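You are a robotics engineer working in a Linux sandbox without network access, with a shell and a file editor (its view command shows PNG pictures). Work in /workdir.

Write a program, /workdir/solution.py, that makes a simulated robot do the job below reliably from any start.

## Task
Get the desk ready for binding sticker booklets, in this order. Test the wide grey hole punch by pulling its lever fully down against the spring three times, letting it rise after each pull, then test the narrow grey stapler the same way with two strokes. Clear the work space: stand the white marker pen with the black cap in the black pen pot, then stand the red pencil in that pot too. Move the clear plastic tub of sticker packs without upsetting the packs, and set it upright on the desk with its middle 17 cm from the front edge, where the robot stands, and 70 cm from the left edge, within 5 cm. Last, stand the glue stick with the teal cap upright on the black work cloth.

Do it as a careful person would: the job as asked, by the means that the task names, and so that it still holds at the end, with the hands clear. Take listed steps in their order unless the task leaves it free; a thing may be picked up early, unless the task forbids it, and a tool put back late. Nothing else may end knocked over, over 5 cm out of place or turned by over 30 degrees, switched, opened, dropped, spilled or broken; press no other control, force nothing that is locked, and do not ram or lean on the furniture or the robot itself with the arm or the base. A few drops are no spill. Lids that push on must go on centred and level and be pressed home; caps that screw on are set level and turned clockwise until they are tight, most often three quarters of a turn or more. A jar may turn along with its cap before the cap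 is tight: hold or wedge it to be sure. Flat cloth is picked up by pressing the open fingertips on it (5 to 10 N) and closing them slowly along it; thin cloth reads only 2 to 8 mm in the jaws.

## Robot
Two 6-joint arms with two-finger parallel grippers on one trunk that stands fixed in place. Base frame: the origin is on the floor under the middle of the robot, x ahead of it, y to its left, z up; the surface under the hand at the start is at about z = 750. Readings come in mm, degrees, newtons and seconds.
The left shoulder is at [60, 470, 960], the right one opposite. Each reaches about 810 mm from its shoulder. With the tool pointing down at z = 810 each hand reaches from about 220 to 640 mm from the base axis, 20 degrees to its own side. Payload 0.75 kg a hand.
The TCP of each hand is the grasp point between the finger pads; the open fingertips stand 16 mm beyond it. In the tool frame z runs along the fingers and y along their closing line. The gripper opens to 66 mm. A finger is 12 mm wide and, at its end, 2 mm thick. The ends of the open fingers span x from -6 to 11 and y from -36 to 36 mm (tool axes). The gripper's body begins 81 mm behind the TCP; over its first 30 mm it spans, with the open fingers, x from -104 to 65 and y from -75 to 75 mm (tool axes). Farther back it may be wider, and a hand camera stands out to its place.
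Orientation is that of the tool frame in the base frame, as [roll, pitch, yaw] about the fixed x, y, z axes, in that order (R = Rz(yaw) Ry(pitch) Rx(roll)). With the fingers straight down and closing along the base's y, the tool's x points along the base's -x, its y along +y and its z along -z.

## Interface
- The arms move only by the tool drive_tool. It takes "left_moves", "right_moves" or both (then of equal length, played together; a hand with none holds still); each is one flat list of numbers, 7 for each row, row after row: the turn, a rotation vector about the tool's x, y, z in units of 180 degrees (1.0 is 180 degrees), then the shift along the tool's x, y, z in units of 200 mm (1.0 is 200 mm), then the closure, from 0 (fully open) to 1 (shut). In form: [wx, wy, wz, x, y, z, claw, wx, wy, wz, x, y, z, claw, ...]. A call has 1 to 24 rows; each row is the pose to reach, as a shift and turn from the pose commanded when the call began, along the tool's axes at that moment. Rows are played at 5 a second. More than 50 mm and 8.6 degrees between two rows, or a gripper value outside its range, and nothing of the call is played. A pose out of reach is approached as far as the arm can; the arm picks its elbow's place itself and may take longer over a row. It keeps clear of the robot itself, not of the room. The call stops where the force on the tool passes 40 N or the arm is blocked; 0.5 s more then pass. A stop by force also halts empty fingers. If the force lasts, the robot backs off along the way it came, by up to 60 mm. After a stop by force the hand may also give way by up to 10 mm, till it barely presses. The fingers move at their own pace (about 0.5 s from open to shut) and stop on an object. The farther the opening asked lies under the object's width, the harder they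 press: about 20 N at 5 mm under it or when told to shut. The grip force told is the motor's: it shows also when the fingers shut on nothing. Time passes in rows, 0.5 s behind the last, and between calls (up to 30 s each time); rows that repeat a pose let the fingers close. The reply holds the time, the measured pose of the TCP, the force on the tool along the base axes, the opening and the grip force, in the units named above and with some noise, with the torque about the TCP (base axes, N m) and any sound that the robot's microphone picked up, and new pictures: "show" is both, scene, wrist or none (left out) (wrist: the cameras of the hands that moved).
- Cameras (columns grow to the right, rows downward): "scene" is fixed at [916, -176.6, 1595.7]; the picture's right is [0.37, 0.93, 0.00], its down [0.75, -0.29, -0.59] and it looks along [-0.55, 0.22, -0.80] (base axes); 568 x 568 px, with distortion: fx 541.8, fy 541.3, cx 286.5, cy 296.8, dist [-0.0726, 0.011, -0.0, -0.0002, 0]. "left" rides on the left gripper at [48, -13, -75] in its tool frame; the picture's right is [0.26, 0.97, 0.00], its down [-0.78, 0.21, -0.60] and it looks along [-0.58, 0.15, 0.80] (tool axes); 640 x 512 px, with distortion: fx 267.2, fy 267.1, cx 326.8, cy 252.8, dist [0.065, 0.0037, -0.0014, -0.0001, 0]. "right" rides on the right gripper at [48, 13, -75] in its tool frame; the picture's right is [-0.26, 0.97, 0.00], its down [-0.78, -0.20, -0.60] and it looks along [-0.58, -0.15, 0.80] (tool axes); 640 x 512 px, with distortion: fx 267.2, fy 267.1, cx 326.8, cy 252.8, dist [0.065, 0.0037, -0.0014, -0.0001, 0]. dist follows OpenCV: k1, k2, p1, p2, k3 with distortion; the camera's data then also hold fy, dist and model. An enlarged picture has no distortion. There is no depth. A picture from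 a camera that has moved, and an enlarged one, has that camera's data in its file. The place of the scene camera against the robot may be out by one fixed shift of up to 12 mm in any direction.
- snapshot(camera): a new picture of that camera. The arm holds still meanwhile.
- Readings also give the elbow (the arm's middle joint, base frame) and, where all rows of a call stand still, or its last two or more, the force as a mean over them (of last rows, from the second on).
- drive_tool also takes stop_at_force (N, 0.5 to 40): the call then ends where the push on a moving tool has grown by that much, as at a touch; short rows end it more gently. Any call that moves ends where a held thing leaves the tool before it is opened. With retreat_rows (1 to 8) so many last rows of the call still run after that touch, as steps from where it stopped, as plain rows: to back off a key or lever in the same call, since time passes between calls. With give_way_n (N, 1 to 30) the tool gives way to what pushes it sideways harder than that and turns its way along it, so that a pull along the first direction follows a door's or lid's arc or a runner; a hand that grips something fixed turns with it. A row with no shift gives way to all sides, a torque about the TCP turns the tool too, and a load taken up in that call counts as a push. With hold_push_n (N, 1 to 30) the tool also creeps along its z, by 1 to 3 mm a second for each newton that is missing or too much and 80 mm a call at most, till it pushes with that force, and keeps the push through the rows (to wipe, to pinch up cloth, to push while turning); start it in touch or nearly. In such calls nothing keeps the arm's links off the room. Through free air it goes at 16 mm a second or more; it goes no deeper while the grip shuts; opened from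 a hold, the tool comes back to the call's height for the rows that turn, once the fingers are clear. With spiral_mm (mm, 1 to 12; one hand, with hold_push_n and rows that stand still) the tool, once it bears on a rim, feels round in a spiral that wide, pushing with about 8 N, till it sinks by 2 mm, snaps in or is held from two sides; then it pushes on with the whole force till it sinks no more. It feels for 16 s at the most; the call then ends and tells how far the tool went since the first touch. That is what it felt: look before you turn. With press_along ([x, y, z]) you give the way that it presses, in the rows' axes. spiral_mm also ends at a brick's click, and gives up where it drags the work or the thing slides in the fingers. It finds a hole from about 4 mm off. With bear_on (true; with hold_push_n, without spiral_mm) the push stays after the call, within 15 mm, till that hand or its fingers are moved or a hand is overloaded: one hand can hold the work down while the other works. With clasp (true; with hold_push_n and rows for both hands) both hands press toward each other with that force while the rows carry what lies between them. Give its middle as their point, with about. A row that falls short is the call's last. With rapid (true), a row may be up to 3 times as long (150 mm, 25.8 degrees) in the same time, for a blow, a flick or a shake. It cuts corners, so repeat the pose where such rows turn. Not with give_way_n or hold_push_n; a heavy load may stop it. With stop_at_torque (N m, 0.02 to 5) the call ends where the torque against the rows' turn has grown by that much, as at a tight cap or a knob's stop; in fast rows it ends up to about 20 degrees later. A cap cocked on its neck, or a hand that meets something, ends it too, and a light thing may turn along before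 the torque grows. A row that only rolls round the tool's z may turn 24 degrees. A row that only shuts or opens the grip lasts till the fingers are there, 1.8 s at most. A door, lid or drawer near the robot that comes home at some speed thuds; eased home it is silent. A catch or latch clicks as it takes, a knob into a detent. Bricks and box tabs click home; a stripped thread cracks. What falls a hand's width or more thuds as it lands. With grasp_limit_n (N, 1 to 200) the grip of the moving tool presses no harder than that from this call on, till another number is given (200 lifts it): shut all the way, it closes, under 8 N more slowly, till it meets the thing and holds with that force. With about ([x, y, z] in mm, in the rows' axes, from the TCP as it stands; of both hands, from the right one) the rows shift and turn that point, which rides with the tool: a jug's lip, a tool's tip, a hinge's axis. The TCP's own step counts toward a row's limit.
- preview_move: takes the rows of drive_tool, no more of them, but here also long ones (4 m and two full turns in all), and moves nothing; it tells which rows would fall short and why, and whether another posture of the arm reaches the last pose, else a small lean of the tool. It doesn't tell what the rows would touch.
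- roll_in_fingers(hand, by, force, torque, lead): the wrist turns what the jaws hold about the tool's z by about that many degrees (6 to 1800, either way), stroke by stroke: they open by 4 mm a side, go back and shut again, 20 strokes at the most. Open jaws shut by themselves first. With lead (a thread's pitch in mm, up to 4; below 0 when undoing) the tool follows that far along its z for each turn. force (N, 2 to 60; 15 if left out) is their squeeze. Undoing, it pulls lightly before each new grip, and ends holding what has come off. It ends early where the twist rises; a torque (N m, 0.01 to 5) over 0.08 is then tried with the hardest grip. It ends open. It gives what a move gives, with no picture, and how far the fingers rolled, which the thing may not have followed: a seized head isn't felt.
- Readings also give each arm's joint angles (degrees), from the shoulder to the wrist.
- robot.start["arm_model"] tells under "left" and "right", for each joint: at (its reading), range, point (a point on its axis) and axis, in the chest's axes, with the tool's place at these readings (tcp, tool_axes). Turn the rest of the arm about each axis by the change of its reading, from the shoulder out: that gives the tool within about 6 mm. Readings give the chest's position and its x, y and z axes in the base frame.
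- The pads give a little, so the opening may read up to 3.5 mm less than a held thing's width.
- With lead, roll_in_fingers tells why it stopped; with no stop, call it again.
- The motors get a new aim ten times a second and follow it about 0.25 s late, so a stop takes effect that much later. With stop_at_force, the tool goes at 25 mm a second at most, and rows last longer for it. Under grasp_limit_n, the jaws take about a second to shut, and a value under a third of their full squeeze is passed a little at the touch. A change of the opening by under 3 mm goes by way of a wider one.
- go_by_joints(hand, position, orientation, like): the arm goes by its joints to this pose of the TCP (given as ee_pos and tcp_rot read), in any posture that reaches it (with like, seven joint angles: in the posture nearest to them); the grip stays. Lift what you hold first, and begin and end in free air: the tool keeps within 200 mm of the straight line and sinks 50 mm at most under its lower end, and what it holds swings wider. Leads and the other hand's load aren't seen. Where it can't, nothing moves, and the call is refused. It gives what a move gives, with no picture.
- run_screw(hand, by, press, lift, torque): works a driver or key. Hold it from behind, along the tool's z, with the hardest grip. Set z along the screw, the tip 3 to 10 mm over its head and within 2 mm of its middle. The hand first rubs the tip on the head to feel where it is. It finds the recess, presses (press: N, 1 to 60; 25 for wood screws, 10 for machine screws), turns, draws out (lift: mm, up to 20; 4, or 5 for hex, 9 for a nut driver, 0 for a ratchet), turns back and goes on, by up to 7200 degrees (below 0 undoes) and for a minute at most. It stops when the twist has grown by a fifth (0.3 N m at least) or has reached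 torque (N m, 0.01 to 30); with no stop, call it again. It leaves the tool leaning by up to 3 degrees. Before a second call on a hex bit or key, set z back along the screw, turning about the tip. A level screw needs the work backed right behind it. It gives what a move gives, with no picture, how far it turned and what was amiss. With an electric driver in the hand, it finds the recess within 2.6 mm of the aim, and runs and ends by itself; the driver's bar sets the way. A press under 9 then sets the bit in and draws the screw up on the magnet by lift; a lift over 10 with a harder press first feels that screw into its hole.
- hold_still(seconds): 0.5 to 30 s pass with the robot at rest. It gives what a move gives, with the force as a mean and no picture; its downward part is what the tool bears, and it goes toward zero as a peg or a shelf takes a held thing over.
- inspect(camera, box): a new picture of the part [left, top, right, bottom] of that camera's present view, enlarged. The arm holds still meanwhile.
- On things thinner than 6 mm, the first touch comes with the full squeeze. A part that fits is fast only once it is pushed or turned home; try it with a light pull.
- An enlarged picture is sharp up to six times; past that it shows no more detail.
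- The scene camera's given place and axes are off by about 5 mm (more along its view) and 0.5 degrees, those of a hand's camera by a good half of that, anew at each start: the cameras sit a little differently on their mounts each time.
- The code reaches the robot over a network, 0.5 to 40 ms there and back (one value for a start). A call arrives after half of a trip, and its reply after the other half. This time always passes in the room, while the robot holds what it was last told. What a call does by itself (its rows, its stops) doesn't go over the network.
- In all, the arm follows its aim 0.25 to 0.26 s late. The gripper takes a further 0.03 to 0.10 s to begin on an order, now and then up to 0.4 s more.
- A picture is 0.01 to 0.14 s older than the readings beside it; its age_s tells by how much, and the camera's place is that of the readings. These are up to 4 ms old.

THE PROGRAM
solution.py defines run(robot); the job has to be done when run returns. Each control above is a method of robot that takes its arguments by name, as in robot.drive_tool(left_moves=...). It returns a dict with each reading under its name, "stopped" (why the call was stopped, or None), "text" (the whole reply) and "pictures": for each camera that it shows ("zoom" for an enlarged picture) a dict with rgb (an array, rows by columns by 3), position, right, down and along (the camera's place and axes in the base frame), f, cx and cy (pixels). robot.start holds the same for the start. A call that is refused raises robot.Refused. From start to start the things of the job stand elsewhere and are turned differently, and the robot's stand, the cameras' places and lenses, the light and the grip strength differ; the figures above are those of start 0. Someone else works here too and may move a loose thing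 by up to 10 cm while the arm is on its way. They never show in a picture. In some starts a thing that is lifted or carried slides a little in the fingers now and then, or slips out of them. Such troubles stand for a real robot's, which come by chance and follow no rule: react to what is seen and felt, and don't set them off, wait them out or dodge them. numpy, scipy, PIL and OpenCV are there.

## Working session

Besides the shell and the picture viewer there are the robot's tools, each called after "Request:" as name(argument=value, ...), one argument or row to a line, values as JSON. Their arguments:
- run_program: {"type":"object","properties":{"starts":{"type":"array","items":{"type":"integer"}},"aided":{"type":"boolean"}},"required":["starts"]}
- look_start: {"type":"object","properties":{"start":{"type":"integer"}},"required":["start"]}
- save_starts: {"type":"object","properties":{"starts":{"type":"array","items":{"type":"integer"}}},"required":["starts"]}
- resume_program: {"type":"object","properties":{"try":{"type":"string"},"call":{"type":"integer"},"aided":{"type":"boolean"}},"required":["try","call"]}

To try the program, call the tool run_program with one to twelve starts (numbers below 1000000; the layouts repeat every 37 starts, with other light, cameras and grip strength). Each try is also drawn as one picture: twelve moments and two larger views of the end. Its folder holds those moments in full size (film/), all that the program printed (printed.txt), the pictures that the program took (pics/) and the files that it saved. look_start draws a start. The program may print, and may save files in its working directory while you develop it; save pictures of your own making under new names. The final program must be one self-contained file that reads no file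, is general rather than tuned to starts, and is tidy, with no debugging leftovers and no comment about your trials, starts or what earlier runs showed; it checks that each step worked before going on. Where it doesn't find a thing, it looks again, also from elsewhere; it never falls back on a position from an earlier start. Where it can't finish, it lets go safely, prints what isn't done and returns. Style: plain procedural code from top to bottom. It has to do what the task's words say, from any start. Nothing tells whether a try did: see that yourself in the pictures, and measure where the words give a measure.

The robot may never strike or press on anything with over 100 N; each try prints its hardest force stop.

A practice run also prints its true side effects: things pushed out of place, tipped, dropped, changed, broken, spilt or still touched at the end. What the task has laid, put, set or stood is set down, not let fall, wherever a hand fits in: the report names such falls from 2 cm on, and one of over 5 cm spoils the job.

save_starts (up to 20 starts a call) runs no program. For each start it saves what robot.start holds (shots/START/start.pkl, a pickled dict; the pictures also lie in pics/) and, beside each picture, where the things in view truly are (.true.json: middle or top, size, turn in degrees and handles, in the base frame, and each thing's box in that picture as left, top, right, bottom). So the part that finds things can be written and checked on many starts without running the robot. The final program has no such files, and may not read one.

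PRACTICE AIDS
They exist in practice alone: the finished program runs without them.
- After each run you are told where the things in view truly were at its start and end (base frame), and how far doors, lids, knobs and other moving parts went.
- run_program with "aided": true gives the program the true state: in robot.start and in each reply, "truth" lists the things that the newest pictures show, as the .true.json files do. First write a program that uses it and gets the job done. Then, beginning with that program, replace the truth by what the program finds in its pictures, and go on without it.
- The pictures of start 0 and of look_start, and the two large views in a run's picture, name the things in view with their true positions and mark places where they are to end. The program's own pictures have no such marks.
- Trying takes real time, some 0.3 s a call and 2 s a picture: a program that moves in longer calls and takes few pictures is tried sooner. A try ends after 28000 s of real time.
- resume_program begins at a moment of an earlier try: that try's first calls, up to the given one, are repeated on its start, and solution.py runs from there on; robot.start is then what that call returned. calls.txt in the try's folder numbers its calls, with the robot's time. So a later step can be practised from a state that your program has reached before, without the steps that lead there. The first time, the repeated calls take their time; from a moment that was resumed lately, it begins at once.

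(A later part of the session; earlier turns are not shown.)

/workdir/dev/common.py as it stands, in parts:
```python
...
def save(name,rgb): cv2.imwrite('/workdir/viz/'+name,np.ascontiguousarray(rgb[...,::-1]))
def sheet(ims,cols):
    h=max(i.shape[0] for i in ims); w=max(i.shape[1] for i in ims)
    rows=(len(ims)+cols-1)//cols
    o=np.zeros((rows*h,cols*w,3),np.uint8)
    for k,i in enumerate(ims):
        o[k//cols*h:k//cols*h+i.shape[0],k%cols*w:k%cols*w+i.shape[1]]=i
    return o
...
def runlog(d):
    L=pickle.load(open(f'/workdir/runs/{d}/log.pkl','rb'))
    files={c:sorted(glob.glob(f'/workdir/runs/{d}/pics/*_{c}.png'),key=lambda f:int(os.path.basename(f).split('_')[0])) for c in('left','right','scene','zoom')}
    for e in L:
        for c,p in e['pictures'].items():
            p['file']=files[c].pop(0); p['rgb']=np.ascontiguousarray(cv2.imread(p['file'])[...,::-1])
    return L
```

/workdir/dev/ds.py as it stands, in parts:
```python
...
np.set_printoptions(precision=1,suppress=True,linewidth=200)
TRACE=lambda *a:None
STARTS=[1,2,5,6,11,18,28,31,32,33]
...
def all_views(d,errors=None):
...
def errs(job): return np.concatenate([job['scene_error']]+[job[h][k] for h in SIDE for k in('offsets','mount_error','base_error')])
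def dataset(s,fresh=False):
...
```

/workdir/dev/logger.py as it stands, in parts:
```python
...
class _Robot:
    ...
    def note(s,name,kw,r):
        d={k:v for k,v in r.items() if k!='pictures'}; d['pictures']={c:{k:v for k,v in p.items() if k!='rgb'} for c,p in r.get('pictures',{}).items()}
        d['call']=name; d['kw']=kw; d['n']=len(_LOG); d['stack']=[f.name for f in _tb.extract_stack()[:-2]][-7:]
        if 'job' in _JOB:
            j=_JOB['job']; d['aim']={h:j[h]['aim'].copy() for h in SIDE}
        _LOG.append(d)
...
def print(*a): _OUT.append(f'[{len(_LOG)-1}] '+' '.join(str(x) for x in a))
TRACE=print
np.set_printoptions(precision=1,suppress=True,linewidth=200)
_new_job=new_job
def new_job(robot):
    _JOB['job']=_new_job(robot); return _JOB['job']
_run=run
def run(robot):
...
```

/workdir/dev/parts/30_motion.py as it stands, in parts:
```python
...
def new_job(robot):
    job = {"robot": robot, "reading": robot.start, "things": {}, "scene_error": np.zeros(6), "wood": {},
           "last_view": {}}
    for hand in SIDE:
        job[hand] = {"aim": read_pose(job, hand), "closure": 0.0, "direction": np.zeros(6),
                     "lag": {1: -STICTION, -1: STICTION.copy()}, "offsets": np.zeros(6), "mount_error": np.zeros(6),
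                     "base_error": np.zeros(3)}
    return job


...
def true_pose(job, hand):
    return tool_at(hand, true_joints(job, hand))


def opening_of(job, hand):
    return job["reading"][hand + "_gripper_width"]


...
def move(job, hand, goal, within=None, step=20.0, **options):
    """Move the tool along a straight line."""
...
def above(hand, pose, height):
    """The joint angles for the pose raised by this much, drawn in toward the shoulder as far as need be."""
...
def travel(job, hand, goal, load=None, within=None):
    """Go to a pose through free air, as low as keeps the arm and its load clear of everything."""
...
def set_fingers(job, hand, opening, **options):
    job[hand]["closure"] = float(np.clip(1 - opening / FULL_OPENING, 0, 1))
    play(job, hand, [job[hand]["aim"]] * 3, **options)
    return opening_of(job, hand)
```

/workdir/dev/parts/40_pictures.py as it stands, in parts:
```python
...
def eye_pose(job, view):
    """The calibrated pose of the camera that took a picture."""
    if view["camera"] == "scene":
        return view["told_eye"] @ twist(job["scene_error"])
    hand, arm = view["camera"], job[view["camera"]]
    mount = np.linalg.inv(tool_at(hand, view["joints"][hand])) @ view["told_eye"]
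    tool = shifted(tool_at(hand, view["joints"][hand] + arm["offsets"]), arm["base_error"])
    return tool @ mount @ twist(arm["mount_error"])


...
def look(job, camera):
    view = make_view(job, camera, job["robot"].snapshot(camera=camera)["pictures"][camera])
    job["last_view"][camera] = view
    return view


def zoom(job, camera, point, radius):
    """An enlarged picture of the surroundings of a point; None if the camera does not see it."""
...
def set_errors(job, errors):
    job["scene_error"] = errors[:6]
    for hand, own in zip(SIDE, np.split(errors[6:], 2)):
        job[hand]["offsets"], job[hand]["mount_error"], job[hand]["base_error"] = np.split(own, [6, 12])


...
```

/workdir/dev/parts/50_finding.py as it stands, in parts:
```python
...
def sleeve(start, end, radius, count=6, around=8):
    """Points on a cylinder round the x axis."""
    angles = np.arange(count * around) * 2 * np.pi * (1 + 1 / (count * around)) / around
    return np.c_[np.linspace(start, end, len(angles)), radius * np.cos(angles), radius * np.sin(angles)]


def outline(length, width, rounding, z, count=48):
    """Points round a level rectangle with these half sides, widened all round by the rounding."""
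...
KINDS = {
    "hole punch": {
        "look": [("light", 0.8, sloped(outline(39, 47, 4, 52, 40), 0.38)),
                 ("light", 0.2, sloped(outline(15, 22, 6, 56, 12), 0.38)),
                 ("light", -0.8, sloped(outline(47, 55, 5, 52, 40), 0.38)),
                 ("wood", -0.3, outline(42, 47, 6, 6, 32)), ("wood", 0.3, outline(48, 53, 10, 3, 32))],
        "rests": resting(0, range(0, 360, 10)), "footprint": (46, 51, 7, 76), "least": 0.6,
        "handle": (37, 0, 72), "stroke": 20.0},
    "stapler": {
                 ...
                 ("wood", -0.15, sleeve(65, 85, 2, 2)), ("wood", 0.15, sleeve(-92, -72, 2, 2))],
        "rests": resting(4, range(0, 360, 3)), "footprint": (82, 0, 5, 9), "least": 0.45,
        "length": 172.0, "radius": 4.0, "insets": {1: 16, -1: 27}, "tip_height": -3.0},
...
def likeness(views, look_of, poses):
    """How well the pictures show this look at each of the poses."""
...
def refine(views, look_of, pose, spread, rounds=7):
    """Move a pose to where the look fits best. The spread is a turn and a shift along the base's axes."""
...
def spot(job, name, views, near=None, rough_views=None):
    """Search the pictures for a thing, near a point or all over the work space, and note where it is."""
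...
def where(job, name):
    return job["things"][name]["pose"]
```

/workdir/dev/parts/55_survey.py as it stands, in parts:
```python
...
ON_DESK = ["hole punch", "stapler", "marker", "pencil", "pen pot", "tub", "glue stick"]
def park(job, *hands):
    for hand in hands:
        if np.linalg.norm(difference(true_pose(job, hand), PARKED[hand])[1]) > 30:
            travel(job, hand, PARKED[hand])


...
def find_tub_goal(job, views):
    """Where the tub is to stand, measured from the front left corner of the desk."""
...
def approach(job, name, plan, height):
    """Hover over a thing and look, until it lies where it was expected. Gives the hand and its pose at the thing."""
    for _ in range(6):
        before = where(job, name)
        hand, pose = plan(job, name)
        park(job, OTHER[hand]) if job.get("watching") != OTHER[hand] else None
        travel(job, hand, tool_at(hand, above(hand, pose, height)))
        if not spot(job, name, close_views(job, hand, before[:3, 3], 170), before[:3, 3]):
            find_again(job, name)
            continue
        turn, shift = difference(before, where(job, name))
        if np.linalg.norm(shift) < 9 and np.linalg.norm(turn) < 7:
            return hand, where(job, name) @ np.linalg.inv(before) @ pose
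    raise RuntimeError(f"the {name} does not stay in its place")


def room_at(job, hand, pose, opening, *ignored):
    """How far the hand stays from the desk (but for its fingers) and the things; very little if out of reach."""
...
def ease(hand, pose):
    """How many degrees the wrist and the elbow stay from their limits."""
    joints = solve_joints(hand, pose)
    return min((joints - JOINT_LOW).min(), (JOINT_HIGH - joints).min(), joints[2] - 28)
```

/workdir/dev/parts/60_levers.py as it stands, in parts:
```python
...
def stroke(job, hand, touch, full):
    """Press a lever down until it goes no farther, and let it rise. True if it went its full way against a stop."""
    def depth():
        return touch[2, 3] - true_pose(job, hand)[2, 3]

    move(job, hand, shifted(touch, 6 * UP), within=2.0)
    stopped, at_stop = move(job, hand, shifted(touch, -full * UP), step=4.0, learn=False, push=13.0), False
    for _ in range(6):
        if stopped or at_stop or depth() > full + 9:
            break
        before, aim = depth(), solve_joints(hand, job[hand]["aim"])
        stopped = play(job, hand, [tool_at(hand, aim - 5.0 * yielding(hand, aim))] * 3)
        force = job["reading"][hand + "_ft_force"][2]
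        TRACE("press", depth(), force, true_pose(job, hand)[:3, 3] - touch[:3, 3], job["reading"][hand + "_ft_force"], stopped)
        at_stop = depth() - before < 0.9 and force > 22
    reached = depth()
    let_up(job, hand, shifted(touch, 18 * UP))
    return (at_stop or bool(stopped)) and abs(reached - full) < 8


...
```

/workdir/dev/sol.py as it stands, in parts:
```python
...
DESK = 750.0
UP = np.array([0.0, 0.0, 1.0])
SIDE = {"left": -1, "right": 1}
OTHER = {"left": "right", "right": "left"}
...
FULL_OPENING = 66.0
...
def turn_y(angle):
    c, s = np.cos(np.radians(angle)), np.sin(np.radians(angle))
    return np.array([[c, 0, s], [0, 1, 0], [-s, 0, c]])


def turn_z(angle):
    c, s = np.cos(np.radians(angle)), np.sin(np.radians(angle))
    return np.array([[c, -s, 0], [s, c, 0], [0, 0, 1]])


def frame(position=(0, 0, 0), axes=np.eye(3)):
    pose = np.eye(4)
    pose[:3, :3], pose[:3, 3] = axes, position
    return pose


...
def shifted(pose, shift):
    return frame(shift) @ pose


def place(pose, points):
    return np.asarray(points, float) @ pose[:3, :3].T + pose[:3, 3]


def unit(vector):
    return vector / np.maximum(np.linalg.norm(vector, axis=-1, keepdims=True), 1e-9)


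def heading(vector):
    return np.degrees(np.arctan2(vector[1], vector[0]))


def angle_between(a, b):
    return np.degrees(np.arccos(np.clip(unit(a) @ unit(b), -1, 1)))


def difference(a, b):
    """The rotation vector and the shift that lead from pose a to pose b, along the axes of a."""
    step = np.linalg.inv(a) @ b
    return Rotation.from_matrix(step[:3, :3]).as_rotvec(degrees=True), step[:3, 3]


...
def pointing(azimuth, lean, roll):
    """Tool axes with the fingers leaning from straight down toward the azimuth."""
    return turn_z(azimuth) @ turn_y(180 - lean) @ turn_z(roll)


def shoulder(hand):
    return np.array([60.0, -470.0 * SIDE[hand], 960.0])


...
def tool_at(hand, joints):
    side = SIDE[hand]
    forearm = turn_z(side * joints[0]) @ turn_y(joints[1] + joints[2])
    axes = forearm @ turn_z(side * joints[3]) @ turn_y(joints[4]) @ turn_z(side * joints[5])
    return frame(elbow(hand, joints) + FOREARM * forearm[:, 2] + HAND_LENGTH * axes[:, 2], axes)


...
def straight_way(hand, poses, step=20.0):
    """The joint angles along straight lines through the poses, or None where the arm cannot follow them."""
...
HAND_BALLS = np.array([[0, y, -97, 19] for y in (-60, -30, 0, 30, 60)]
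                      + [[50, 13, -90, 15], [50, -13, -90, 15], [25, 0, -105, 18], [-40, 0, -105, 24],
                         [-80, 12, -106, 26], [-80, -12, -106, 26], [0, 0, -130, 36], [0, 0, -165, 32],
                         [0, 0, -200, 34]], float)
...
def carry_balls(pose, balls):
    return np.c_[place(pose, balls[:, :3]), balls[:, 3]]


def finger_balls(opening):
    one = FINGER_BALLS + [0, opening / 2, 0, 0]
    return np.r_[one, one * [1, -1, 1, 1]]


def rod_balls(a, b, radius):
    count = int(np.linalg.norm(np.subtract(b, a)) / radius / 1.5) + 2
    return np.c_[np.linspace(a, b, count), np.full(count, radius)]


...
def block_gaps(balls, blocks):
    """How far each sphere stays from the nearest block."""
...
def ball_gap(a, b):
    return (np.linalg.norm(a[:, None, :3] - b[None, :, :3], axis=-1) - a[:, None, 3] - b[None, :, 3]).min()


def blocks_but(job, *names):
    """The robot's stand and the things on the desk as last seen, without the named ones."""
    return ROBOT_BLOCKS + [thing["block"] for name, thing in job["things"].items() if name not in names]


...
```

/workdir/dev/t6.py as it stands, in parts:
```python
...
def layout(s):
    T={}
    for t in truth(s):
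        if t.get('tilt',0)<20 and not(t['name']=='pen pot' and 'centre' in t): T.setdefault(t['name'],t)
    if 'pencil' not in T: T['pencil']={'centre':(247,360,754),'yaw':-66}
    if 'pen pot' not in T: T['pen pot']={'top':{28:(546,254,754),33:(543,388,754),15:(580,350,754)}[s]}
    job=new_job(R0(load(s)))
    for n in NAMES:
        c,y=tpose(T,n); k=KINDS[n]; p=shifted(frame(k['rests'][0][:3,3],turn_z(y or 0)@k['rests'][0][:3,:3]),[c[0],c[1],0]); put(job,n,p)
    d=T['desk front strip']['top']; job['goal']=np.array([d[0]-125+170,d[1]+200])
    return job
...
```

```bash
cd /workdir/dev
python3 - <<'E'
s=open('parts/50_finding.py').read()
s=s.replace('"stroke": 20.0','"stroke": 18.5').replace('''"footprint": (82, 0, 5, 9), "least": 0.45''','''"footprint": (82, 0, 5, 9), "least": 0.52''')
open('parts/50_finding.py','w').write(s)
s=open('parts/60_levers.py').read()
s=s.replace("shifted(touch, -full * UP), step=4.0, learn=False, push=13.0)","shifted(touch, (1 - full) * UP), step=4.0, learn=False, push=11.0)")
open('parts/60_levers.py','w').write(s)
s=open('parts/55_survey.py').read()
s=s.replace('''        park(job, OTHER[hand]) if job.get("watching") != OTHER[hand] else None
''','''        park(job, OTHER[hand])
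        if opening_of(job, hand) < FULL_OPENING - 5:
            set_fingers(job, hand, FULL_OPENING)
''')
open('parts/55_survey.py','w').write(s)
E
cat > parts/65_holding.py <<'E'


# ------------------------------------------------------------------------------------ taking and letting go

def holds(job):
    """Whether the fingers still stand as far apart as the thing is wide."""
    grip = job["grip"]
    return grip is not None and max(0.45, grip["width"] - 5) < opening_of(job, grip["hand"]) < grip["width"] + 4


def check_grip(job):
    if not holds(job):
        raise RuntimeError(f"the {job['grip']['name']} is not in the fingers")


def take(job, name, hand, pose, width, opening, shape):
    """Close the fingers on a thing. Its shape is a set of spheres in its own frame."""
    set_fingers(job, hand, opening)
    move(job, hand, shifted(pose, 14 * UP), within=1.5)
    move(job, hand, pose, step=4.0, learn=False)
    set_fingers(job, hand, 0)
    held = np.linalg.inv(true_pose(job, hand)) @ where(job, name)
    TRACE("take", name, difference(pose, true_pose(job, hand)), opening_of(job, hand), job["reading"][hand + "_ft_force"])
    job["grip"] = {"name": name, "hand": hand, "width": width, "opening": opening, "held": held, "shape": shape,
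                   "home": true_pose(job, hand), "last_seen": where(job, name)}
    del job["things"][name]
    check_grip(job)


def load_of(job):
    return carry_balls(job["grip"]["held"], job["grip"]["shape"])


def carry(job, goal, within=None):
    travel(job, job["grip"]["hand"], goal, load_of(job), within)
    check_grip(job)


def lift(job, height):
    hand = job["grip"]["hand"]
    move(job, hand, tool_at(hand, above(hand, true_pose(job, hand), height)), step=10.0)
    check_grip(job)


def release(job, gap, away):
    """Open the fingers by this much and draw them off along the given way."""
    grip = job["grip"]
    hand = grip["hand"]
    set_fingers(job, hand, grip["width"] + gap)
    note(job, grip["name"], true_pose(job, hand) @ grip["held"])
    job["grip"] = None
    move(job, hand, shifted(true_pose(job, hand), away), step=10.0)


def set_down(job, pose):
    """Carry the held thing over a tool pose at which it rests on the desk, lower it and let go."""
    hand = job["grip"]["hand"]
    carry(job, tool_at(hand, above(hand, pose, 35)))
    move(job, hand, shifted(pose, 10 * UP), within=2.0)
    move(job, hand, pose, step=3.0, learn=False)
    check_grip(job)
    release(job, job["grip"]["opening"] - job["grip"]["width"], 50 * UP)


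def let_go(job):
    """Put back what is held, open the fingers and take the hands out of the way."""
    grip = job["grip"]
    if holds(job):
        try:
            set_down(job, grip["home"])
        except RuntimeError:
            if holds(job):
                raise
    if job["grip"] is not None:
        note(job, grip["name"], grip["last_seen"])
        release(job, 12, 50 * UP)
    park(job, *SIDE)
E
cat > parts/70_rods.py <<'E'


# ---------------------------------------------------------------------------------------------- lying rods

# A rod is taken near one end with the hand leaning along it, so that a turn of the wrist can stand it up.
END_GRIPS = [(50, 0), (45, 0), (40, 0), (35, 0), (30, 0), (25, 0), (35, 180), (30, 180), (25, 180)]
MIDDLE_GRIPS = [(0, 0), (0, 180), (15, 0), (15, 180), (30, 0), (30, 180)]


def rod_opening(name):
    return 2 * KINDS[name]["radius"] + 20


def rod_grip(name, rod, along, end, lean, roll):
    """The tool pose with the fingertips' lower corners on the desk beside a spot of the rod."""
    axes = pointing(heading(-end * rod[:2, 0]), lean, roll)
    corner = np.r_[place(rod, [along, 0, 0])[:2], DESK + KINDS[name]["tip_height"]]
    return frame(corner - axes @ [6 * np.cos(np.radians(roll)), 0, 16], axes)


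def grip_room(job, name, hand, pose):
    return min(room_at(job, hand, shifted(pose, rise * UP), rod_opening(name), name) for rise in (0, 50))


def best_end_grip(job, name, hand, rod):
    """The worth of the best grip at an end of the rod, and its tool pose; None if there is no such grip."""
    options = []
    for end, inset in KINDS[name]["insets"].items():
        for lean, roll in END_GRIPS:
            pose = rod_grip(name, rod, end * (KINDS[name]["length"] / 2 - inset), end, lean, roll)
            room = grip_room(job, name, hand, pose)
            if room > 3:
                options.append((min(lean, 46) + min(room, 12) + min(ease(hand, pose), 12) - inset, pose))
    return max(options, key=lambda option: option[0], default=None)


def plan_relay(job, name, taker):
    """A grip at the rod's middle, and a tool pose that lays it where the taker can get it by an end."""
    rod, grips = where(job, name), []
    for hand in SIDE:
        for end in (1, -1):
            for lean, roll in MIDDLE_GRIPS:
                pose = rod_grip(name, rod, 0, end, lean, roll)
                room = grip_room(job, name, hand, pose)
                if room > 0:
                    grips.append((lean - min(room, 10) - min(ease(hand, pose), 10), hand, pose))
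    places = [frame((x, y, rod[2, 3]), turn_z(yaw)) for x in range(280, 520, 30) for y in range(-560, 561, 40)
              for yaw in range(0, 360, 30)]
    places.sort(key=lambda new: np.linalg.norm(new[:3, 3] - rod[:3, 3]) + angle_between(new[:3, 0], rod[:3, 0]) / 2)
    for new in places:
        if block_gaps(carry_balls(new, rod_shape(name)), blocks_but(job, name)).min() < 25:
            continue
        grip = best_end_grip(job, name, taker, new)
        if grip is not None and grip[0] > 62 - max(KINDS[name]["insets"].values()):
            for _, hand, pose in sorted(grips, key=lambda option: option[0]):
                if grip_room(job, name, hand, new @ np.linalg.inv(rod) @ pose) > 8:
                    return hand, pose, new @ np.linalg.inv(rod) @ pose
    raise RuntimeError(f"no hand gets at the {name}")


def rod_shape(name):
    half, radius = KINDS[name]["length"] / 2, KINDS[name]["radius"]
    return rod_balls([radius - half, 0, 0], [half - radius, 0, 0], radius + 1)


def take_rod(job, name, hand, pose):
    take(job, name, hand, pose, 2 * KINDS[name]["radius"], rod_opening(name), rod_shape(name))
    held = job["grip"]["held"]
    along = unit(held[:3, 0] * [1, 0, 1])
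    job["grip"]["held"] = frame(held[:3, 3] * [1, 0, 1], np.c_[along, [0, 1, 0], np.cross(along, [0, 1, 0])])
    lift(job, 40)


def take_by_end(job, name, taker):
    """Pick a lying rod up by an end; where it lies awkwardly, lay it somewhere better first."""
    def plan(job, name):
        grip = best_end_grip(job, name, taker, where(job, name))
        return plan_relay(job, name, taker)[:2] if grip is None else (taker, grip[1])

    for _ in range(3):
        hand, pose = approach(job, name, plan, 55)
        along = place(np.linalg.inv(where(job, name)), pose[:3, 3] + 16 * pose[:3, 2])[0]
        if abs(along) > 15:
            take_rod(job, name, hand, pose)
            job["grip"]["end"] = np.sign(along)
            return
        _, middle, laid = plan_relay(job, name, taker)
        new = laid @ np.linalg.inv(middle) @ where(job, name)
        take_rod(job, name, hand, pose)
        set_down(job, shifted(new @ np.linalg.inv(job["grip"]["last_seen"]) @ pose, 2 * UP))
    raise RuntimeError(f"the {name} could not be taken by an end")


def tip_in_tool(job):
    """The frame at the free tip of the held rod, with its z up the rod, in the tool's frame."""
    grip = job["grip"]
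    return grip["held"] @ frame((-grip["end"] * KINDS[grip["name"]]["length"] / 2, 0, 0), turn_y(90 * grip["end"]))


def upright_over(job, tip, azimuth):
    """The tool pose that holds the rod upright with its tip here and the fingers pointing toward the azimuth."""
    tool = np.linalg.inv(tip_in_tool(job))
    return frame(tip, turn_z(azimuth - heading(tool[:2, 2]))) @ tool


def measure_held(job, views):
    """Fit the held rod to the pictures. True if they show it."""
    grip = job["grip"]
    tool, look_of = true_pose(job, grip["hand"]), KINDS[grip["name"]]["look"]
    pinch = frame(tool[:3, 3] + 14 * tool[:3, 2], tool[:3, :3])
    guesses = np.array([pinch @ frame(axes=turn_y(swing)) @ np.linalg.inv(pinch) @ tool @ grip["held"]
                        @ frame((slide, 0, 0)) for swing in range(-40, 41, 2) for slide in range(-20, 21, 5)])
    guess = guesses[likeness(views, look_of, guesses).argmax()]
    rod, fit = refine(views, look_of, guess, (1.5, 1.5, 0, 2.5, 2.5, 2.5), 9)
    TRACE("held", round(float(fit), 2), difference(tool @ grip["held"], rod), "tip", (rod @ np.linalg.inv(grip["held"]) @ tip_in_tool(job))[:3, 3], "axis", rod[:3, 0] * 57.3)
    if fit > 0.35:
        grip["held"] = np.linalg.inv(tool) @ rod
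    return fit > 0.35


# ------------------------------------------------------------------------------------------------- pen pot

POT_FLOOR, POT_RIM, POT_INSIDE = DESK + 4, DESK + 98, 37.0
# The thin pens lean on the rim: colour, radius, length, distance of the foot and of the top from the middle.
POT_PENS = [("yellow", 4, 172, 22, 42), ("green", 4, 172, 22, 42), ("blue", 5.5, 142, 19, 37),
            ("red", 5.5, 142, 19, 37), ("dark", 5.5, 142, 19, 37)]
# The upper part of a standing marker, from its top down: with a red plug, with a black plug or with a black cap.
MARKER_TOPS = {
    "red": [("red", 1.0, sleeve(0, 5, 6, 3)), ("red", -0.7, sleeve(-4, 10, 14, 3)), ("light", 0.4, sleeve(12, 40, 5, 3))],
    1: [("dark", 0.6, sleeve(0, 6, 6, 3)), ("dark", -0.4, sleeve(-4, 10, 14, 3)), ("light", 0.6, sleeve(10, 45, 6, 4)),
        ("light", -0.4, sleeve(10, 45, 14, 4))],
    -1: [("dark", 1.0, sleeve(2, 48, 6)), ("dark", -0.7, sleeve(-4, 40, 14)), ("light", 0.3, sleeve(54, 75, 5, 3))]}


def watch_pot(job, hand):
    """Bring a hand to where its camera sees the pot and the air over it from the side."""
    pot = where(job, "pen pot")[:3, 3]
    away = (pot - shoulder(hand)) * [1, 1, 0]
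    spot_xy = shoulder(hand) + unit(away) * min(np.linalg.norm(away) - 360, 640)
    travel(job, hand, frame((*spot_xy[:2], DESK + 290), pointing(heading(away), 42, 0)))
    look(job, hand)


def pot_views(job, watcher, top):
    """Enlarged pictures of the pot, up to this height, from the scene camera and from the watching hand."""
    middle = np.r_[where(job, "pen pot")[:2, 3], (DESK + top) / 2]
    views = [zoom(job, camera, middle, (top - DESK) / 2 + 45) for camera in ("scene", watcher)]
    return [view for view in views if view is not None]


def marker_top(job, views, look_of, others):
    """The pose (x down the marker, from its top) at which a marker of this look stands in the pot, and its fit."""
    pot = where(job, "pen pot")[:3, 3]
    tops = [pot + [x, y, 139] for x in range(-33, 34, 3) for y in range(-33, 34, 3) if np.hypot(x, y) < 35]
    poses = np.array([frame(top, turn_y(90)) for top in tops
                      if all(np.linalg.norm(top - other[:3, 3]) > 15 for other in others)])
    return refine(views, look_of, poses[likeness(views, look_of, poses).argmax()], (3, 3, 0, 2, 2, 1), 5)


def pot_contents(job, views):
    """Spheres along all that stands in the pot."""
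    pot, balls = where(job, "pen pot"), []
    for colour, radius, length, foot, top in POT_PENS:
        leaning = frame((foot, 0, 4), turn_y(np.degrees(np.arcsin((top - foot) / length)) - 90))
        poses = np.array([pot @ frame(axes=turn_z(azimuth)) @ leaning for azimuth in range(0, 360, 3)])
        look_of = [(colour, 1.0, sleeve(80, length - 22, radius / 2)), (colour, -0.7, sleeve(80, length - 22, 2 * radius))]
        fits = likeness(views, look_of, poses)
        TRACE("pen", colour, fits.argmax() * 3, round(float(fits.max()), 2))
        if fits.max() > 0.15:
            balls.append(carry_balls(poses[fits.argmax()], rod_balls([0, 0, 0], [length - radius, 0, 0], radius)))
    tops = []
    for key in ["red"] + ([job["marker_end"]] if "marker_end" in job else []):
        top, fit = marker_top(job, views, MARKER_TOPS[key], tops)
        TRACE("top", key, top[:3, 3] - pot[:3, 3], top[:3, 0] * 57.3, round(float(fit), 2))
        tops.append(top)
        balls.append(carry_balls(top, rod_balls([6, 0, 0], [100, 0, 0], 9.5)))
    return np.concatenate(balls)


def plan_entry(job, contents):
    """The freest spot in the pot for the held rod, the height at which to let go, and the way the fingers point."""
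    grip, pot = job["grip"], where(job, "pen pot")[:3, 3]
    hand, radius = grip["hand"], grip["width"] / 2
    spots = pot[:2] + np.array([[x, y] for x in range(-30, 31, 2) for y in range(-30, 31, 2)])
    gaps = np.linalg.norm(spots[:, None] - contents[:, :2], axis=-1) - contents[:, 3] - radius
    wall = POT_INSIDE - radius - np.linalg.norm(spots - pot[:2], axis=1)
    upper = np.minimum(gaps[:, contents[:, 2] > POT_RIM].min(1), wall)
    entry = spots[(upper + 0.4 * np.minimum(gaps.min(1), wall)).argmax()]
    obstacles = np.r_[contents, np.c_[pot + outline(0, 0, 40, 96), np.full(48, 4)]]
    fingers, options = np.r_[finger_balls(grip["width"] + 6), HAND_BALLS], []
    for azimuth in range(-180, 180, 6):
        low, high = (upright_over(job, (*entry, z), azimuth) for z in (POT_FLOOR, DESK + 195))
        room = min(room_at(job, hand, pose, grip["width"], "pen pot") for pose in (low, high))
        if room > 5 and straight_way(hand, [shifted(high, UP), high, low])[1:] if room > 5 and straight_way(hand, [high, low]) else False:
            for drop in (4, 8, 12):
                gap = min(ball_gap(carry_balls(shifted(low, rise * UP), fingers), obstacles)
                          for rise in (drop, drop + 12, drop + 24))
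                worth = min(gap, 5) - drop / 4 + min(ease(hand, low), ease(hand, high), 20) / 4 + min(room, 25) / 5
                options.append((worth, azimuth, drop, gap))
    if not options:
        raise RuntimeError("the hand cannot get over the pen pot")
    _, azimuth, drop, gap = max(options)
    TRACE("entry", entry - pot[:2], "room", upper.max(), "azimuth", azimuth, "drop", drop, "gap", gap, len(options))
    return entry, POT_FLOOR + drop, azimuth


def insert(job, watcher, contents):
    """Lower the held rod into the pot in stages, looking at both before each, and let go near the floor."""
    hand = job["grip"]["hand"]
    length = KINDS[job["grip"]["name"]]["length"]
    for _ in range(4):
        entry, floor, azimuth = plan_entry(job, contents)
        carry(job, upright_over(job, (*entry, DESK + 195), azimuth))
        before, views = where(job, "pen pot")[:3, 3], pot_views(job, watcher, DESK + 195 + length)
        if not spot(job, "pen pot", views, before):
            raise RuntimeError("the pen pot is not where it was")
        if not measure_held(job, views):
            raise RuntimeError("the held rod is not to be seen")
        tip = true_pose(job, hand) @ tip_in_tool(job)
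        if np.linalg.norm(where(job, "pen pot")[:3, 3] - before) > 6:
            contents = pot_contents(job, views)
        elif angle_between(tip[:3, 2], UP) < 8:
            entry = entry + (where(job, "pen pot")[:3, 3] - before)[:2]
            break
    else:
        raise RuntimeError("the rod could not be lined up over the pen pot")
    for height in (DESK + 153, POT_RIM):
        move(job, hand, upright_over(job, (*entry, height), azimuth), within=1.2, step=6.0)
        check_grip(job)
        TRACE("at", (true_pose(job, hand) @ tip_in_tool(job))[:3, 3] - [*entry, 0], job["reading"][hand + "_ft_force"])
        measure_held(job, pot_views(job, watcher, height + length))
        TRUE(job)
    move(job, hand, upright_over(job, (*entry, floor), azimuth), step=6.0)
    check_grip(job)
    TRACE("bottom", (true_pose(job, hand) @ tip_in_tool(job))[:3, 3] - [*entry, 0], job["reading"][hand + "_ft_force"])
    pot_views(job, watcher, DESK + 200)
    TRUE(job)
    name = job["grip"]["name"]
    if name == "marker":
        job["marker_end"] = job["grip"]["end"]
    release(job, 7, -50 * true_pose(job, hand)[:3, 2] + 15 * UP)
    del job["things"][name]


def stand_in_pot(job, name):
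    pot = where(job, "pen pot")[:3, 3]
    hand = min(SIDE, key=lambda side: np.linalg.norm(shoulder(side) - pot))
    take_by_end(job, name, hand)
    TRUE(job)
    watch_pot(job, OTHER[hand])
    views = pot_views(job, OTHER[hand], DESK + 180)
    if not spot(job, "pen pot", views, pot):
        raise RuntimeError("the pen pot is not where it was")
    insert(job, OTHER[hand], pot_contents(job, views))
    park(job, hand)
    pot_contents(job, pot_views(job, OTHER[hand], DESK + 180))
    TRUE(job)
E
python3 - <<'E'
s=open('/workdir/dev/parts/70_rods.py').read()
s=s.replace("if room > 5 and straight_way(hand, [shifted(high, UP), high, low])[1:] if room > 5 and straight_way(hand, [high, low]) else False:","if room > 5 and straight_way(hand, [high, low]):")
open('/workdir/dev/parts/70_rods.py','w').write(s)
s=open('/workdir/dev/parts/30_motion.py').read()
s=s.replace('''"last_view": {}}''','''"last_view": {}, "grip": None}''')
open('/workdir/dev/parts/30_motion.py','w').write(s)
s=open('/workdir/dev/logger.py').read()
s=s.replace("TRACE=print\n",'''TRACE=print
def TRUE(job,*names):
    T=[e for e in _LOG if 'truth' in e]
    for t in (T[-1]['truth'] if T else []):
        if t['name'] in(names or ('marker pen','pencil')): print('   TRUE',t['name'],t.get('centre',t.get('top')),'yaw',t.get('yaw',''),'tilt',t.get('tilt',''),t.get('foot_top_z',''))
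''')
open('/workdir/dev/logger.py','w').write(s)
s=open('/workdir/dev/ds.py').read()
s=s.replace("TRACE=lambda","TRUE=TRACE=lambda")
open('/workdir/dev/ds.py','w').write(s)
E
cat > mkfast.py <<'E'
from ds import *
tab={}
for s in STARTS:
    job,scene,views,zooms,T=dataset(s); V=[scene]+views
    for n in ON_DESK: assert spot(job,n,V,rough_views=V[:1]) or spot(job,n,V)
    tab[round(float(scene['told_eye'][0,3]),1)]=(errs(job).round(3).tolist(),{n:where(job,n).round(4).tolist() for n in ON_DESK},find_tub_goal(job,V).round(1).tolist())
open('fast.py','w').write('\n\n_TAB='+repr(tab)+'''
_survey=survey
def survey(job):
    k=round(float(job['robot'].start['pictures']['scene']['position'][0]),1)
    if k not in _TAB: return _survey(job)
    e,T,g=_TAB[k]; set_errors(job,np.array(e)); job['tub_goal']=np.array(g)
    for n,p in T.items(): p=np.array(p); note(job,n,frame(p[:3,3],Rotation.from_matrix(p[:3,:3]).as_matrix()))
    park(job,*SIDE); look(job,'scene')
''')
E
cat > x4.py <<'E'


def run(robot):
    job=new_job(robot); t=_time.time()
    survey(job); print('survey',_time.time()-t,job['tub_goal'])
    stand_in_pot(job,'marker'); print('t',_time.time()-t)
    stand_in_pot(job,'pencil'); print('t',_time.time()-t)
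E
python3 build.py; OMP_NUM_THREADS=1 python3 mkfast.py;  python3 build.py fast.py x4.py logger.py
cat > t9.py <<'E'
from t6 import *
for s in range(37):
    job=layout(s); o='%2d'%s
    for n in('marker','pencil'):
        g=best_end_grip(job,n,'left',where(job,n))
        if g: o+=' | %s %3.0f lean %2.0f x%+.0f end %+.0f'%(n[0],g[0],angle_between(g[1][:3,2],-UP),np.sign(g[1][2,0]),np.sign(place(np.linalg.inv(where(job,n)),g[1][:3,3])[0]))
        else:
            t=time.time()
            try: h,a,b=plan_relay(job,n,'left'); o+=' | %s relay %s %s -> %s %.1fs'%(n[0],h,a[:2,3],b[:2,3],time.time()-t)
            except RuntimeError: o+=' | FAIL'
        del job['things'][n]
    print(o)
E
python3 t9.py | paste - - | column -t -s$'\t'
```

```text
bash: column: command not found
Traceback (most recent call last):
  File "/workdir/dev/t9.py", line 3, in <module>
    job=layout(s); o='%2d'%s
  File "/workdir/dev/t6.py", line 10, in layout
    c,y=tpose(T,n); k=KINDS[n]; p=shifted(frame(k['rests'][0][:3,3],turn_z(y or 0)@k['rests'][0][:3,:3]),[c[0],c[1],0]); put(job,n,p)
    ^^^
TypeError: cannot unpack non-iterable NoneType object
```

```bash
cd /workdir/dev; sed -i "s/^    if 'pen pot' not in T/    if 'hole punch' not in T: T['hole punch']={'centre':np.add(T['hole punch lever']['centre'],[10,0,0]),'yaw':-90}\n    if 'stapler' not in T: T['stapler']={'centre':T['stapler arm']['centre'],'yaw':-90}\n    if 'sticker tub' not in T: T['sticker tub']={'centre':np.add(T['desk front strip']['top'],[364,27,0]),'yaw':-135}\n    if 'pen pot' not in T/" t6.py; python3 t9.py | paste - -
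```

```text
 0 | m relay left [421.3 215.6] -> [429.2 201.4] 0.4s | p  42 lean 35 x+1 end +1	 1 | m  55 lean 50 x-1 end -1 | p  24 lean 30 x-1 end +1
 2 | m  57 lean 50 x-1 end +1 | p  32 lean 35 x+1 end -1	 3 | m  57 lean 50 x-1 end +1 | p  43 lean 35 x+1 end +1
 4 | m  57 lean 50 x-1 end +1 | p relay left [239.9 289.4] -> [274.8 283. ] 0.3s	 5 | m  34 lean 25 x-1 end +1 | p relay left [327.  325.4] -> [345.2 323. ] 0.4s
 6 | m  43 lean 50 x-1 end -1 | p relay left [314.6 110. ] -> [310. 126.] 0.4s	 7 | m  56 lean 45 x-1 end +1 | p  52 lean 45 x-1 end +1
 8 | m  39 lean 30 x-1 end -1 | p  32 lean 35 x+1 end -1	 9 | m  45 lean 40 x-1 end -1 | p  54 lean 50 x-1 end +1
10 | m  57 lean 50 x-1 end +1 | p  51 lean 50 x-1 end +1	11 | m relay right [ 439.5 -147.6] -> [460. -74.] 0.5s | p  48 lean 40 x-1 end +1
12 | m  54 lean 45 x-1 end -1 | p  31 lean 35 x+1 end -1	13 | m  57 lean 50 x-1 end +1 | p  54 lean 50 x-1 end +1
14 | m  56 lean 50 x-1 end +1 | p  39 lean 45 x-1 end -1	15 | m  55 lean 50 x-1 end -1 | p  31 lean 25 x-1 end +1
16 | m  54 lean 45 x-1 end -1 | p  33 lean 25 x-1 end +1	17 | m  48 lean 45 x-1 end -1 | p  50 lean 50 x-1 end +1
18 | m  57 lean 50 x-1 end +1 | p  54 lean 50 x-1 end +1	19 | m  55 lean 50 x-1 end -1 | p  42 lean 35 x+1 end +1
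20 | m  57 lean 50 x-1 end +1 | p  54 lean 50 x-1 end +1	21 | m  45 lean 45 x-1 end +1 | p  48 lean 45 x-1 end +1
22 | m  55 lean 50 x-1 end -1 | p  43 lean 50 x-1 end -1	23 | m  57 lean 50 x-1 end +1 | p  54 lean 50 x-1 end +1
24 | m  53 lean 45 x-1 end -1 | p  54 lean 50 x-1 end +1	25 | m  55 lean 50 x-1 end -1 | p relay left [312.9 226.4] -> [310. 234.] 0.3s
26 | m  37 lean 30 x-1 end -1 | p  27 lean 25 x-1 end +1	27 | m  53 lean 50 x-1 end +1 | p  38 lean 35 x+1 end +1
28 | m  52 lean 50 x-1 end -1 | p  42 lean 45 x-1 end -1	29 | m  55 lean 50 x-1 end -1 | p  43 lean 50 x-1 end -1
30 | m  56 lean 45 x-1 end +1 | p  43 lean 50 x-1 end -1	31 | m  57 lean 50 x-1 end +1 | p  53 lean 45 x-1 end +1
32 | m  56 lean 45 x-1 end +1 | p relay left [242.2 273.1] -> [280. 274.] 0.3s	33 | m  57 lean 50 x-1 end +1 | p  37 lean 40 x-1 end -1
34 | m  56 lean 45 x-1 end +1 | p  41 lean 50 x-1 end -1	35 | m  55 lean 50 x-1 end -1 | p  42 lean 45 x-1 end +1
36 | m  55 lean 45 x-1 end +1 | p  54 lean 50 x-1 end +1	
```

Request:
run_program(
  starts=[31,2],
  aided=true,
)

```text
start 31: the program ran to its end; ended at 36 s after 24 calls; force stops 0; side effects: none; picture: runs/008_start31/film.png
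truly, at the start (base frame, mm): hole punch lever middle [330.0, -110.0, 808.0], turned to -0.0 degrees (shut 0.0, open 16.0); stapler arm middle [360.0, 69.0, 791.0], turned to -0.0 degrees (shut 0.0, open 9.0); marker pen middle [422.0, 254.0, 759.0], turned -84.0 degrees; pen pot top [614.0, 359.0, 754.0], turned 38.0 degrees; pencil middle [308.0, 229.0, 754.0], turned -101.0 degrees; sticker tub middle [639.0, 77.0, 783.0], turned -135.0 degrees; desk front strip top [275.0, 50.0, 750.0], turned -90.0 degrees; glue stick middle [369.0, -204.0, 798.0], turned -143.0 degrees; work cloth middle [567.0, -239.0, 751.0]; hole punch middle [340.0, -110.0, 769.0], turned -90.0 degrees; stapler middle [360.0, 70.0, 766.0], turned -90.0 degrees; checked sticker pack middle [606.0, 90.0, 776.0], turned -135.0 degrees; pebble sticker pack middle [628.0, 52.0, 781.0], turned -135.0 degrees; rosy sticker pack middle [640.0, 37.0, 787.0], turned -135.0 degrees; pencil middle [619.0, 327.0, 839.0], turned 100.0 degrees; landscape sticker pack middle [643.0, 44.0, 786.0], turned -135.0 degrees
truly, at the end (base frame, mm): hole punch lever middle [330.0, -110.0, 808.0], turned to -0.0 degrees (shut 0.0, open 16.0); stapler arm middle [360.0, 69.0, 791.0], turned to -0.0 degrees (shut 0.0, open 9.0); marker pen middle [422.0, 254.0, 759.0], turned -84.0 degrees; pencil middle [308.0, 229.0, 754.0], turned -101.0 degrees; sticker tub middle [639.0, 77.0, 783.0], turned -135.0 degrees; desk front strip top [275.0, 50.0, 750.0], turned -90.0 degrees; glue stick middle [369.0, -204.0, 798.0], turned -143.0 degrees; work cloth middle [567.0, -239.0, 751.0]; pen middle [588.0, 370.0, 825.0], turned -26.0 degrees; marker pen middle [600.0, 351.0, 821.0], turned 144.0 degrees; pen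 pot middle [614.0, 359.0, 799.0], turned 38.0 degrees; pencil middle [609.0, 391.0, 839.0], turned -81.0 degrees; pencil middle [619.0, 327.0, 839.0], turned 100.0 degrees; pen middle [637.0, 375.0, 825.0], turned -140.0 degrees; pen middle [641.0, 349.0, 825.0], turned 158.0 degrees; cardboard offcut middle [680.0, 440.0, 752.0], turned -60.0 degrees
truly, parts that move: hole punch lever turns from 0 (shut) to 16 (open) degrees: -0 at the start, -0 to -0 on the way, -0 at the end; stapler arm turns from 0 (shut) to 9 (open) degrees: -0 at the start, -0 to -0 on the way, -0 at the end; pen case lid turns from 0 (shut) to 115 (open) degrees: -0 at the start, -0 to -0 on the way, -0 at the end
CRASH

start 2: the program ran to its end; ended at 100 s after 51 calls; force stops 0; side effects: none; picture: runs/008_start2/film.png
truly, at the start (base frame, mm): hole punch lever middle [280.0, -60.0, 808.0], turned to -0.0 degrees (shut 0.0, open 16.0); stapler arm middle [310.0, 119.0, 791.0], turned to -0.0 degrees (shut 0.0, open 9.0); marker pen middle [394.0, 231.0, 759.0], turned -127.0 degrees; pen pot top [524.0, 505.0, 754.0], turned -117.0 degrees; pencil middle [252.0, 437.0, 754.0], turned -60.0 degrees; sticker tub middle [589.0, 127.0, 783.0], turned -135.0 degrees; desk front strip top [225.0, 100.0, 750.0], turned -90.0 degrees; glue stick middle [300.0, -161.0, 798.0], turned 136.0 degrees; work cloth middle [517.0, -189.0, 751.0]; hole punch middle [290.0, -60.0, 769.0], turned -90.0 degrees; stapler middle [310.0, 120.0, 766.0], turned -90.0 degrees; pen middle [510.0, 480.0, 825.0], turned 65.0 degrees; pencil middle [542.0, 478.0, 839.0], turned 124.0 degrees; pen middle [495.0, 502.0, 825.0], turned 3.0 degrees; pencil middle [506.0, 532.0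, 839.0], turned -55.0 degrees; checked sticker pack middle [556.0, 140.0, 776.0], turned -135.0 degrees
truly, at the end (base frame, mm): hole punch lever middle [280.0, -60.0, 808.0], turned to -0.0 degrees (shut 0.0, open 16.0); stapler arm middle [310.0, 119.0, 791.0], turned to -0.0 degrees (shut 0.0, open 9.0); marker pen middle [501.0, 517.0, 822.0], turned -55.0 degrees; pencil middle [186.0, 387.0, 754.0], turned -67.0 degrees; sticker tub middle [589.0, 127.0, 783.0], turned -135.0 degrees; desk front strip top [225.0, 100.0, 750.0], turned -90.0 degrees; glue stick middle [300.0, -161.0, 798.0], turned 136.0 degrees; work cloth middle [517.0, -189.0, 751.0]; pen middle [494.0, 502.0, 825.0], turned -29.0 degrees; pen middle [510.0, 480.0, 825.0], turned 67.0 degrees; pen pot middle [524.0, 505.0, 799.0], turned -117.0 degrees; pencil middle [505.0, 531.0, 839.0], turned -54.0 degrees; stapler middle [310.0, 120.0, 766.0], turned -90.0 degrees; pencil middle [541.0, 478.0, 839.0], turned 124.0 degrees; marker pen middle [533.0, 519.0, 821.0], turned -10.0 degrees; pen middle [552.0, 506.0, 825.0], turned 178.0 degrees
truly, parts that move: hole punch lever turns from 0 (shut) to 16 (open) degrees: -0 at the start, -0 to -0 on the way, -0 at the end; stapler arm turns from 0 (shut) to 9 (open) degrees: -0 at the start, -0 to -0 on the way, -0 at the end
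CRASH
```

```bash
cd /workdir; cat runs/008_start31/out.txt | cut -c1-190; echo; cat runs/008_start2/out.txt | cut -c1-190
```

```text
[5] survey 18.217477321624756 [325.6 252.1 750. ]
[9] fit ['marker'] [423.3 282.4 759. ] -84 [0.64, 0.7, 0.62]
[12] fit ['marker'] [425.4 252.3 759. ] 96 [0.6, 0.5, 0.53]
[15] fit ['marker'] [423.6 283.6 759. ] -84 [0.64, 0.68, 0.61]
[18] fit ['marker'] [424.9 252.4 759. ] 96 [0.6, 0.51, 0.5]
[21] fit ['marker'] [423.1 282.2 759. ] -84 [0.64, 0.68, 0.61]
[24] fit ['marker'] [425.2 252.1 759. ] 96 [0.61, 0.52, 0.53]
[24] Traceback (most recent call last):
  File "solution.py", line 1300, in run
    try: _run(_Robot(robot))
         ~~~~^^^^^^^^^^^^^^^
  File "solution.py", line 1268, in run
    stand_in_pot(job,'marker'); print('t',_time.time()-t)
    ~~~~~~~~~~~~^^^^^^^^^^^^^^
  File "solution.py", line 1243, in stand_in_pot
    take_by_end(job, name, hand)
    ~~~~~~~~~~~^^^^^^^^^^^^^^^^^
  File "solution.py", line 1076, in take_by_end
    hand, pose = approach(job, name, plan, 55)
                 ~~~~~~~~^^^^^^^^^^^^^^^^^^^^^
  File "solution.py", line 840, in approach
    raise RuntimeError(f"the {name} does not stay in its place")
RuntimeError: the marker does not stay in its place


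[5] survey 18.367035150527954 [271.7 304.5 750. ]
[9] fit ['marker'] [398.4 230.9 759. ] 52 [0.64, 0.52, 0.32]
[16] take marker (array([ 0.1, -0.3,  0.1]), array([-2. , -0.5, -0.4])) 15.5 [-6.1, 1.6, 9.2]
[17]    TRUE marker pen [395.0, 232.0, 796.0] yaw -128.0 tilt 3 [787.0, 806.0]
[17]    TRUE pencil [252.0, 437.0, 754.0] yaw -60.0 tilt 0 [750.0, 758.0]
[22] fit ['pen pot'] [526.4 510.  750. ] 0 [1.04, 0.33, 0.34]
[22] pen yellow 303 0.56
[22] pen green 321 0.48
[22] pen blue 213 0.81
[22] pen red 276 0.73
[22] pen dark 0 0.58
[22] top red [ 12.5  11.8 138.9] [ -4.8   2.4 -57. ] 1.27
[22] entry [-18.   8.] room 9.026334038989742 azimuth 72 drop 4 gap 5.768756963517028 102
[26] fit ['pen pot'] [528.7 509.  750. ] 0 [0.8, 0.27, 0.56]
[26] held 0.64 (array([-0.1,  2. ,  5.6]), array([-1.8,  7.3, -1. ])) tip [509.9 519.3 944.8] axis [ 4.4 -3.2 57. ]
[27] at [ -0.7  -0.3 901.8] [17.6, -3.5, 2.1]
[29] held 0.7 (array([0. , 2.2, 2.2]), array([ 2.2, -0.3, -1. ])) tip [507.5 518.9 904. ] axis [ 2.1 -2.3 57.2]
[29]    TRUE marker pen [499.0, 516.0, 972.0] yaw -33.0 tilt 88 [903.0, 1040.0]
[29]    TRUE pencil [252.0, 437.0, 754.0] yaw -60.0 tilt 0 [750.0, 758.0]
[29]    TRUE pencil [506.0, 532.0, 839.0] yaw -55.0 tilt 83 [753.0, 925.0]
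[29]    TRUE pencil [542.0, 478.0, 839.0] yaw 124.0 tilt 96 [753.0, 925.0]
[29]    TRUE marker pen [533.0, 519.0, 821.0] yaw -11.0 tilt 90 [754.0, 889.0]
[30] at [ -0.5  -0.4 847.7] [1.5, -2.1, 5.2]
[32] held 0.62 (array([ 0. , -0.2, -1.1]), array([-0.8, -0.4,  0.8])) tip [511.1 517.  846.9] axis [-1.   0.2 57.3]
[32]    TRUE marker pen [499.0, 516.0, 915.0] yaw -34.0 tilt 86 [846.0, 984.0]
[32]    TRUE pencil [252.0, 437.0, 754.0] yaw -60.0 tilt 0 [750.0, 758.0]
[32]    TRUE pencil [506.0, 532.0, 839.0] yaw -55.0 tilt 83 [753.0, 925.0]
[32]    TRUE pencil [542.0, 478.0, 839.0] yaw 124.0 tilt 96 [753.0, 925.0]
[32]    TRUE marker pen [533.0, 519.0, 821.0] yaw -11.0 tilt 90 [754.0, 889.0]
[33] bottom [ -0.6  -2.  757.5] [3.6, -1.3, 5.4]
[35]    TRUE marker pen [499.0, 515.0, 826.0] yaw -40.0 tilt 86 [757.0, 895.0]
[35]    TRUE pencil [252.0, 437.0, 754.0] yaw -60.0 tilt 0 [750.0, 758.0]
[35]    TRUE pencil [505.0, 531.0, 839.0] yaw -54.0 tilt 83 [753.0, 925.0]
[35]    TRUE pencil [541.0, 478.0, 839.0] yaw 124.0 tilt 96 [753.0, 925.0]
[35]    TRUE marker pen [533.0, 519.0, 821.0] yaw -10.0 tilt 90 [754.0, 889.0]
[40] pen yellow 303 0.58
[40] pen green 126 0.43
[40] pen blue 243 0.65
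[40] pen red 177 0.61
[40] pen dark 6 0.43
[40] top red [  9.2  12.4 137.4] [  0.1  -4.  -57.2] 1.14
[40] top 1.0 [-25.9  18.9 137.9] [ -2.6   1.6 -57.2] 0.55
[40]    TRUE marker pen [501.0, 517.0, 822.0] yaw -55.0 tilt 84 [753.0, 890.0]
[40]    TRUE pencil [252.0, 437.0, 754.0] yaw -60.0 tilt 0 [750.0, 758.0]
[40]    TRUE pencil [505.0, 531.0, 839.0] yaw -54.0 tilt 83 [753.0, 925.0]
[40] t 161.45249319076538
[47] fit ['pencil'] [255.2 439.3 754. ] 120 [0.86, 0.68, 0.69]
[51] take pencil (array([ 0.3,  0.1, -0.1]), array([ 0.2, -2.2, -1.2])) 0.0 [-6.3, 0.1, 12.8]
[51] Traceback (most recent call last):
  File "solution.py", line 1300, in run
    try: _run(_Robot(robot))
         ~~~~^^^^^^^^^^^^^^^
  File "solution.py", line 1269, in run
    stand_in_pot(job,'pencil'); print('t',_time.time()-t)
    ~~~~~~~~~~~~^^^^^^^^^^^^^^
  File "solution.py", line 1243, in stand_in_pot
    take_by_end(job, name, hand)
    ~~~~~~~~~~~^^^^^^^^^^^^^^^^^
  File "solution.py", line 1079, in take_by_end
    take_rod(job, name, hand, pose)
    ~~~~~~~~^^^^^^^^^^^^^^^^^^^^^^^
  File "solution.py", line 1062, in take_rod
    take(job, name, hand, pose, 2 * KINDS[name]["radius"], rod_opening(name), rod_shape(name))
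    ~~~~^^^^^^^^^^^^^^^^^^^^^^^^^^^^^^^^^^^^^^^^^^^^^^^^^^^^^^^^^^^^^^^^^^^^^^^^^^^^^^^^^^^^^^
  File "solution.py", line 945, in take
    check_grip(job)
    ~~~~~~~~~~^^^^^
  File "solution.py", line 931, in check_grip
    raise RuntimeError(f"the {job['grip']['name']} is not in the fingers")
RuntimeError: the pencil is not in the fingers
```

```bash
cd /workdir/dev; cat > pics.py <<'E'
from common import *
import sys
d=sys.argv[1]; L=runlog(d); sc=float(sys.argv[2]); cols=int(sys.argv[3]); want=[]
for a in sys.argv[4:]:
    lo,_,hi=a.partition('-'); want+=range(int(lo),int(hi or lo)+1)
ims=[]
for e in L:
    if e['n'] in want:
        for c,p in e['pictures'].items():
            im=cv2.resize(p['rgb'],None,fx=sc,fy=sc,interpolation=cv2.INTER_AREA); cv2.putText(im,str(e['n']),(3,14),0,.5,(255,255,0),1); ims.append(im)
save('a.png',sheet(ims,cols))
E
python3 pics.py 008_start2 0.6 5 8-50; python3 -c "
from ds import *
job,V,T,L=all_views('008_start31'); V=[v for v in V if v['n'] in(8,9)]
save('b.png',cv2.resize(sheet([np.uint8(i) for v in V for i in [v['rgb']]+[np.repeat(255*v['colours'][k][...,None],3,-1) for k in('dark','white','wood')]],4),None,fx=.55,fy=.55))"
```

```text
(no output)
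```

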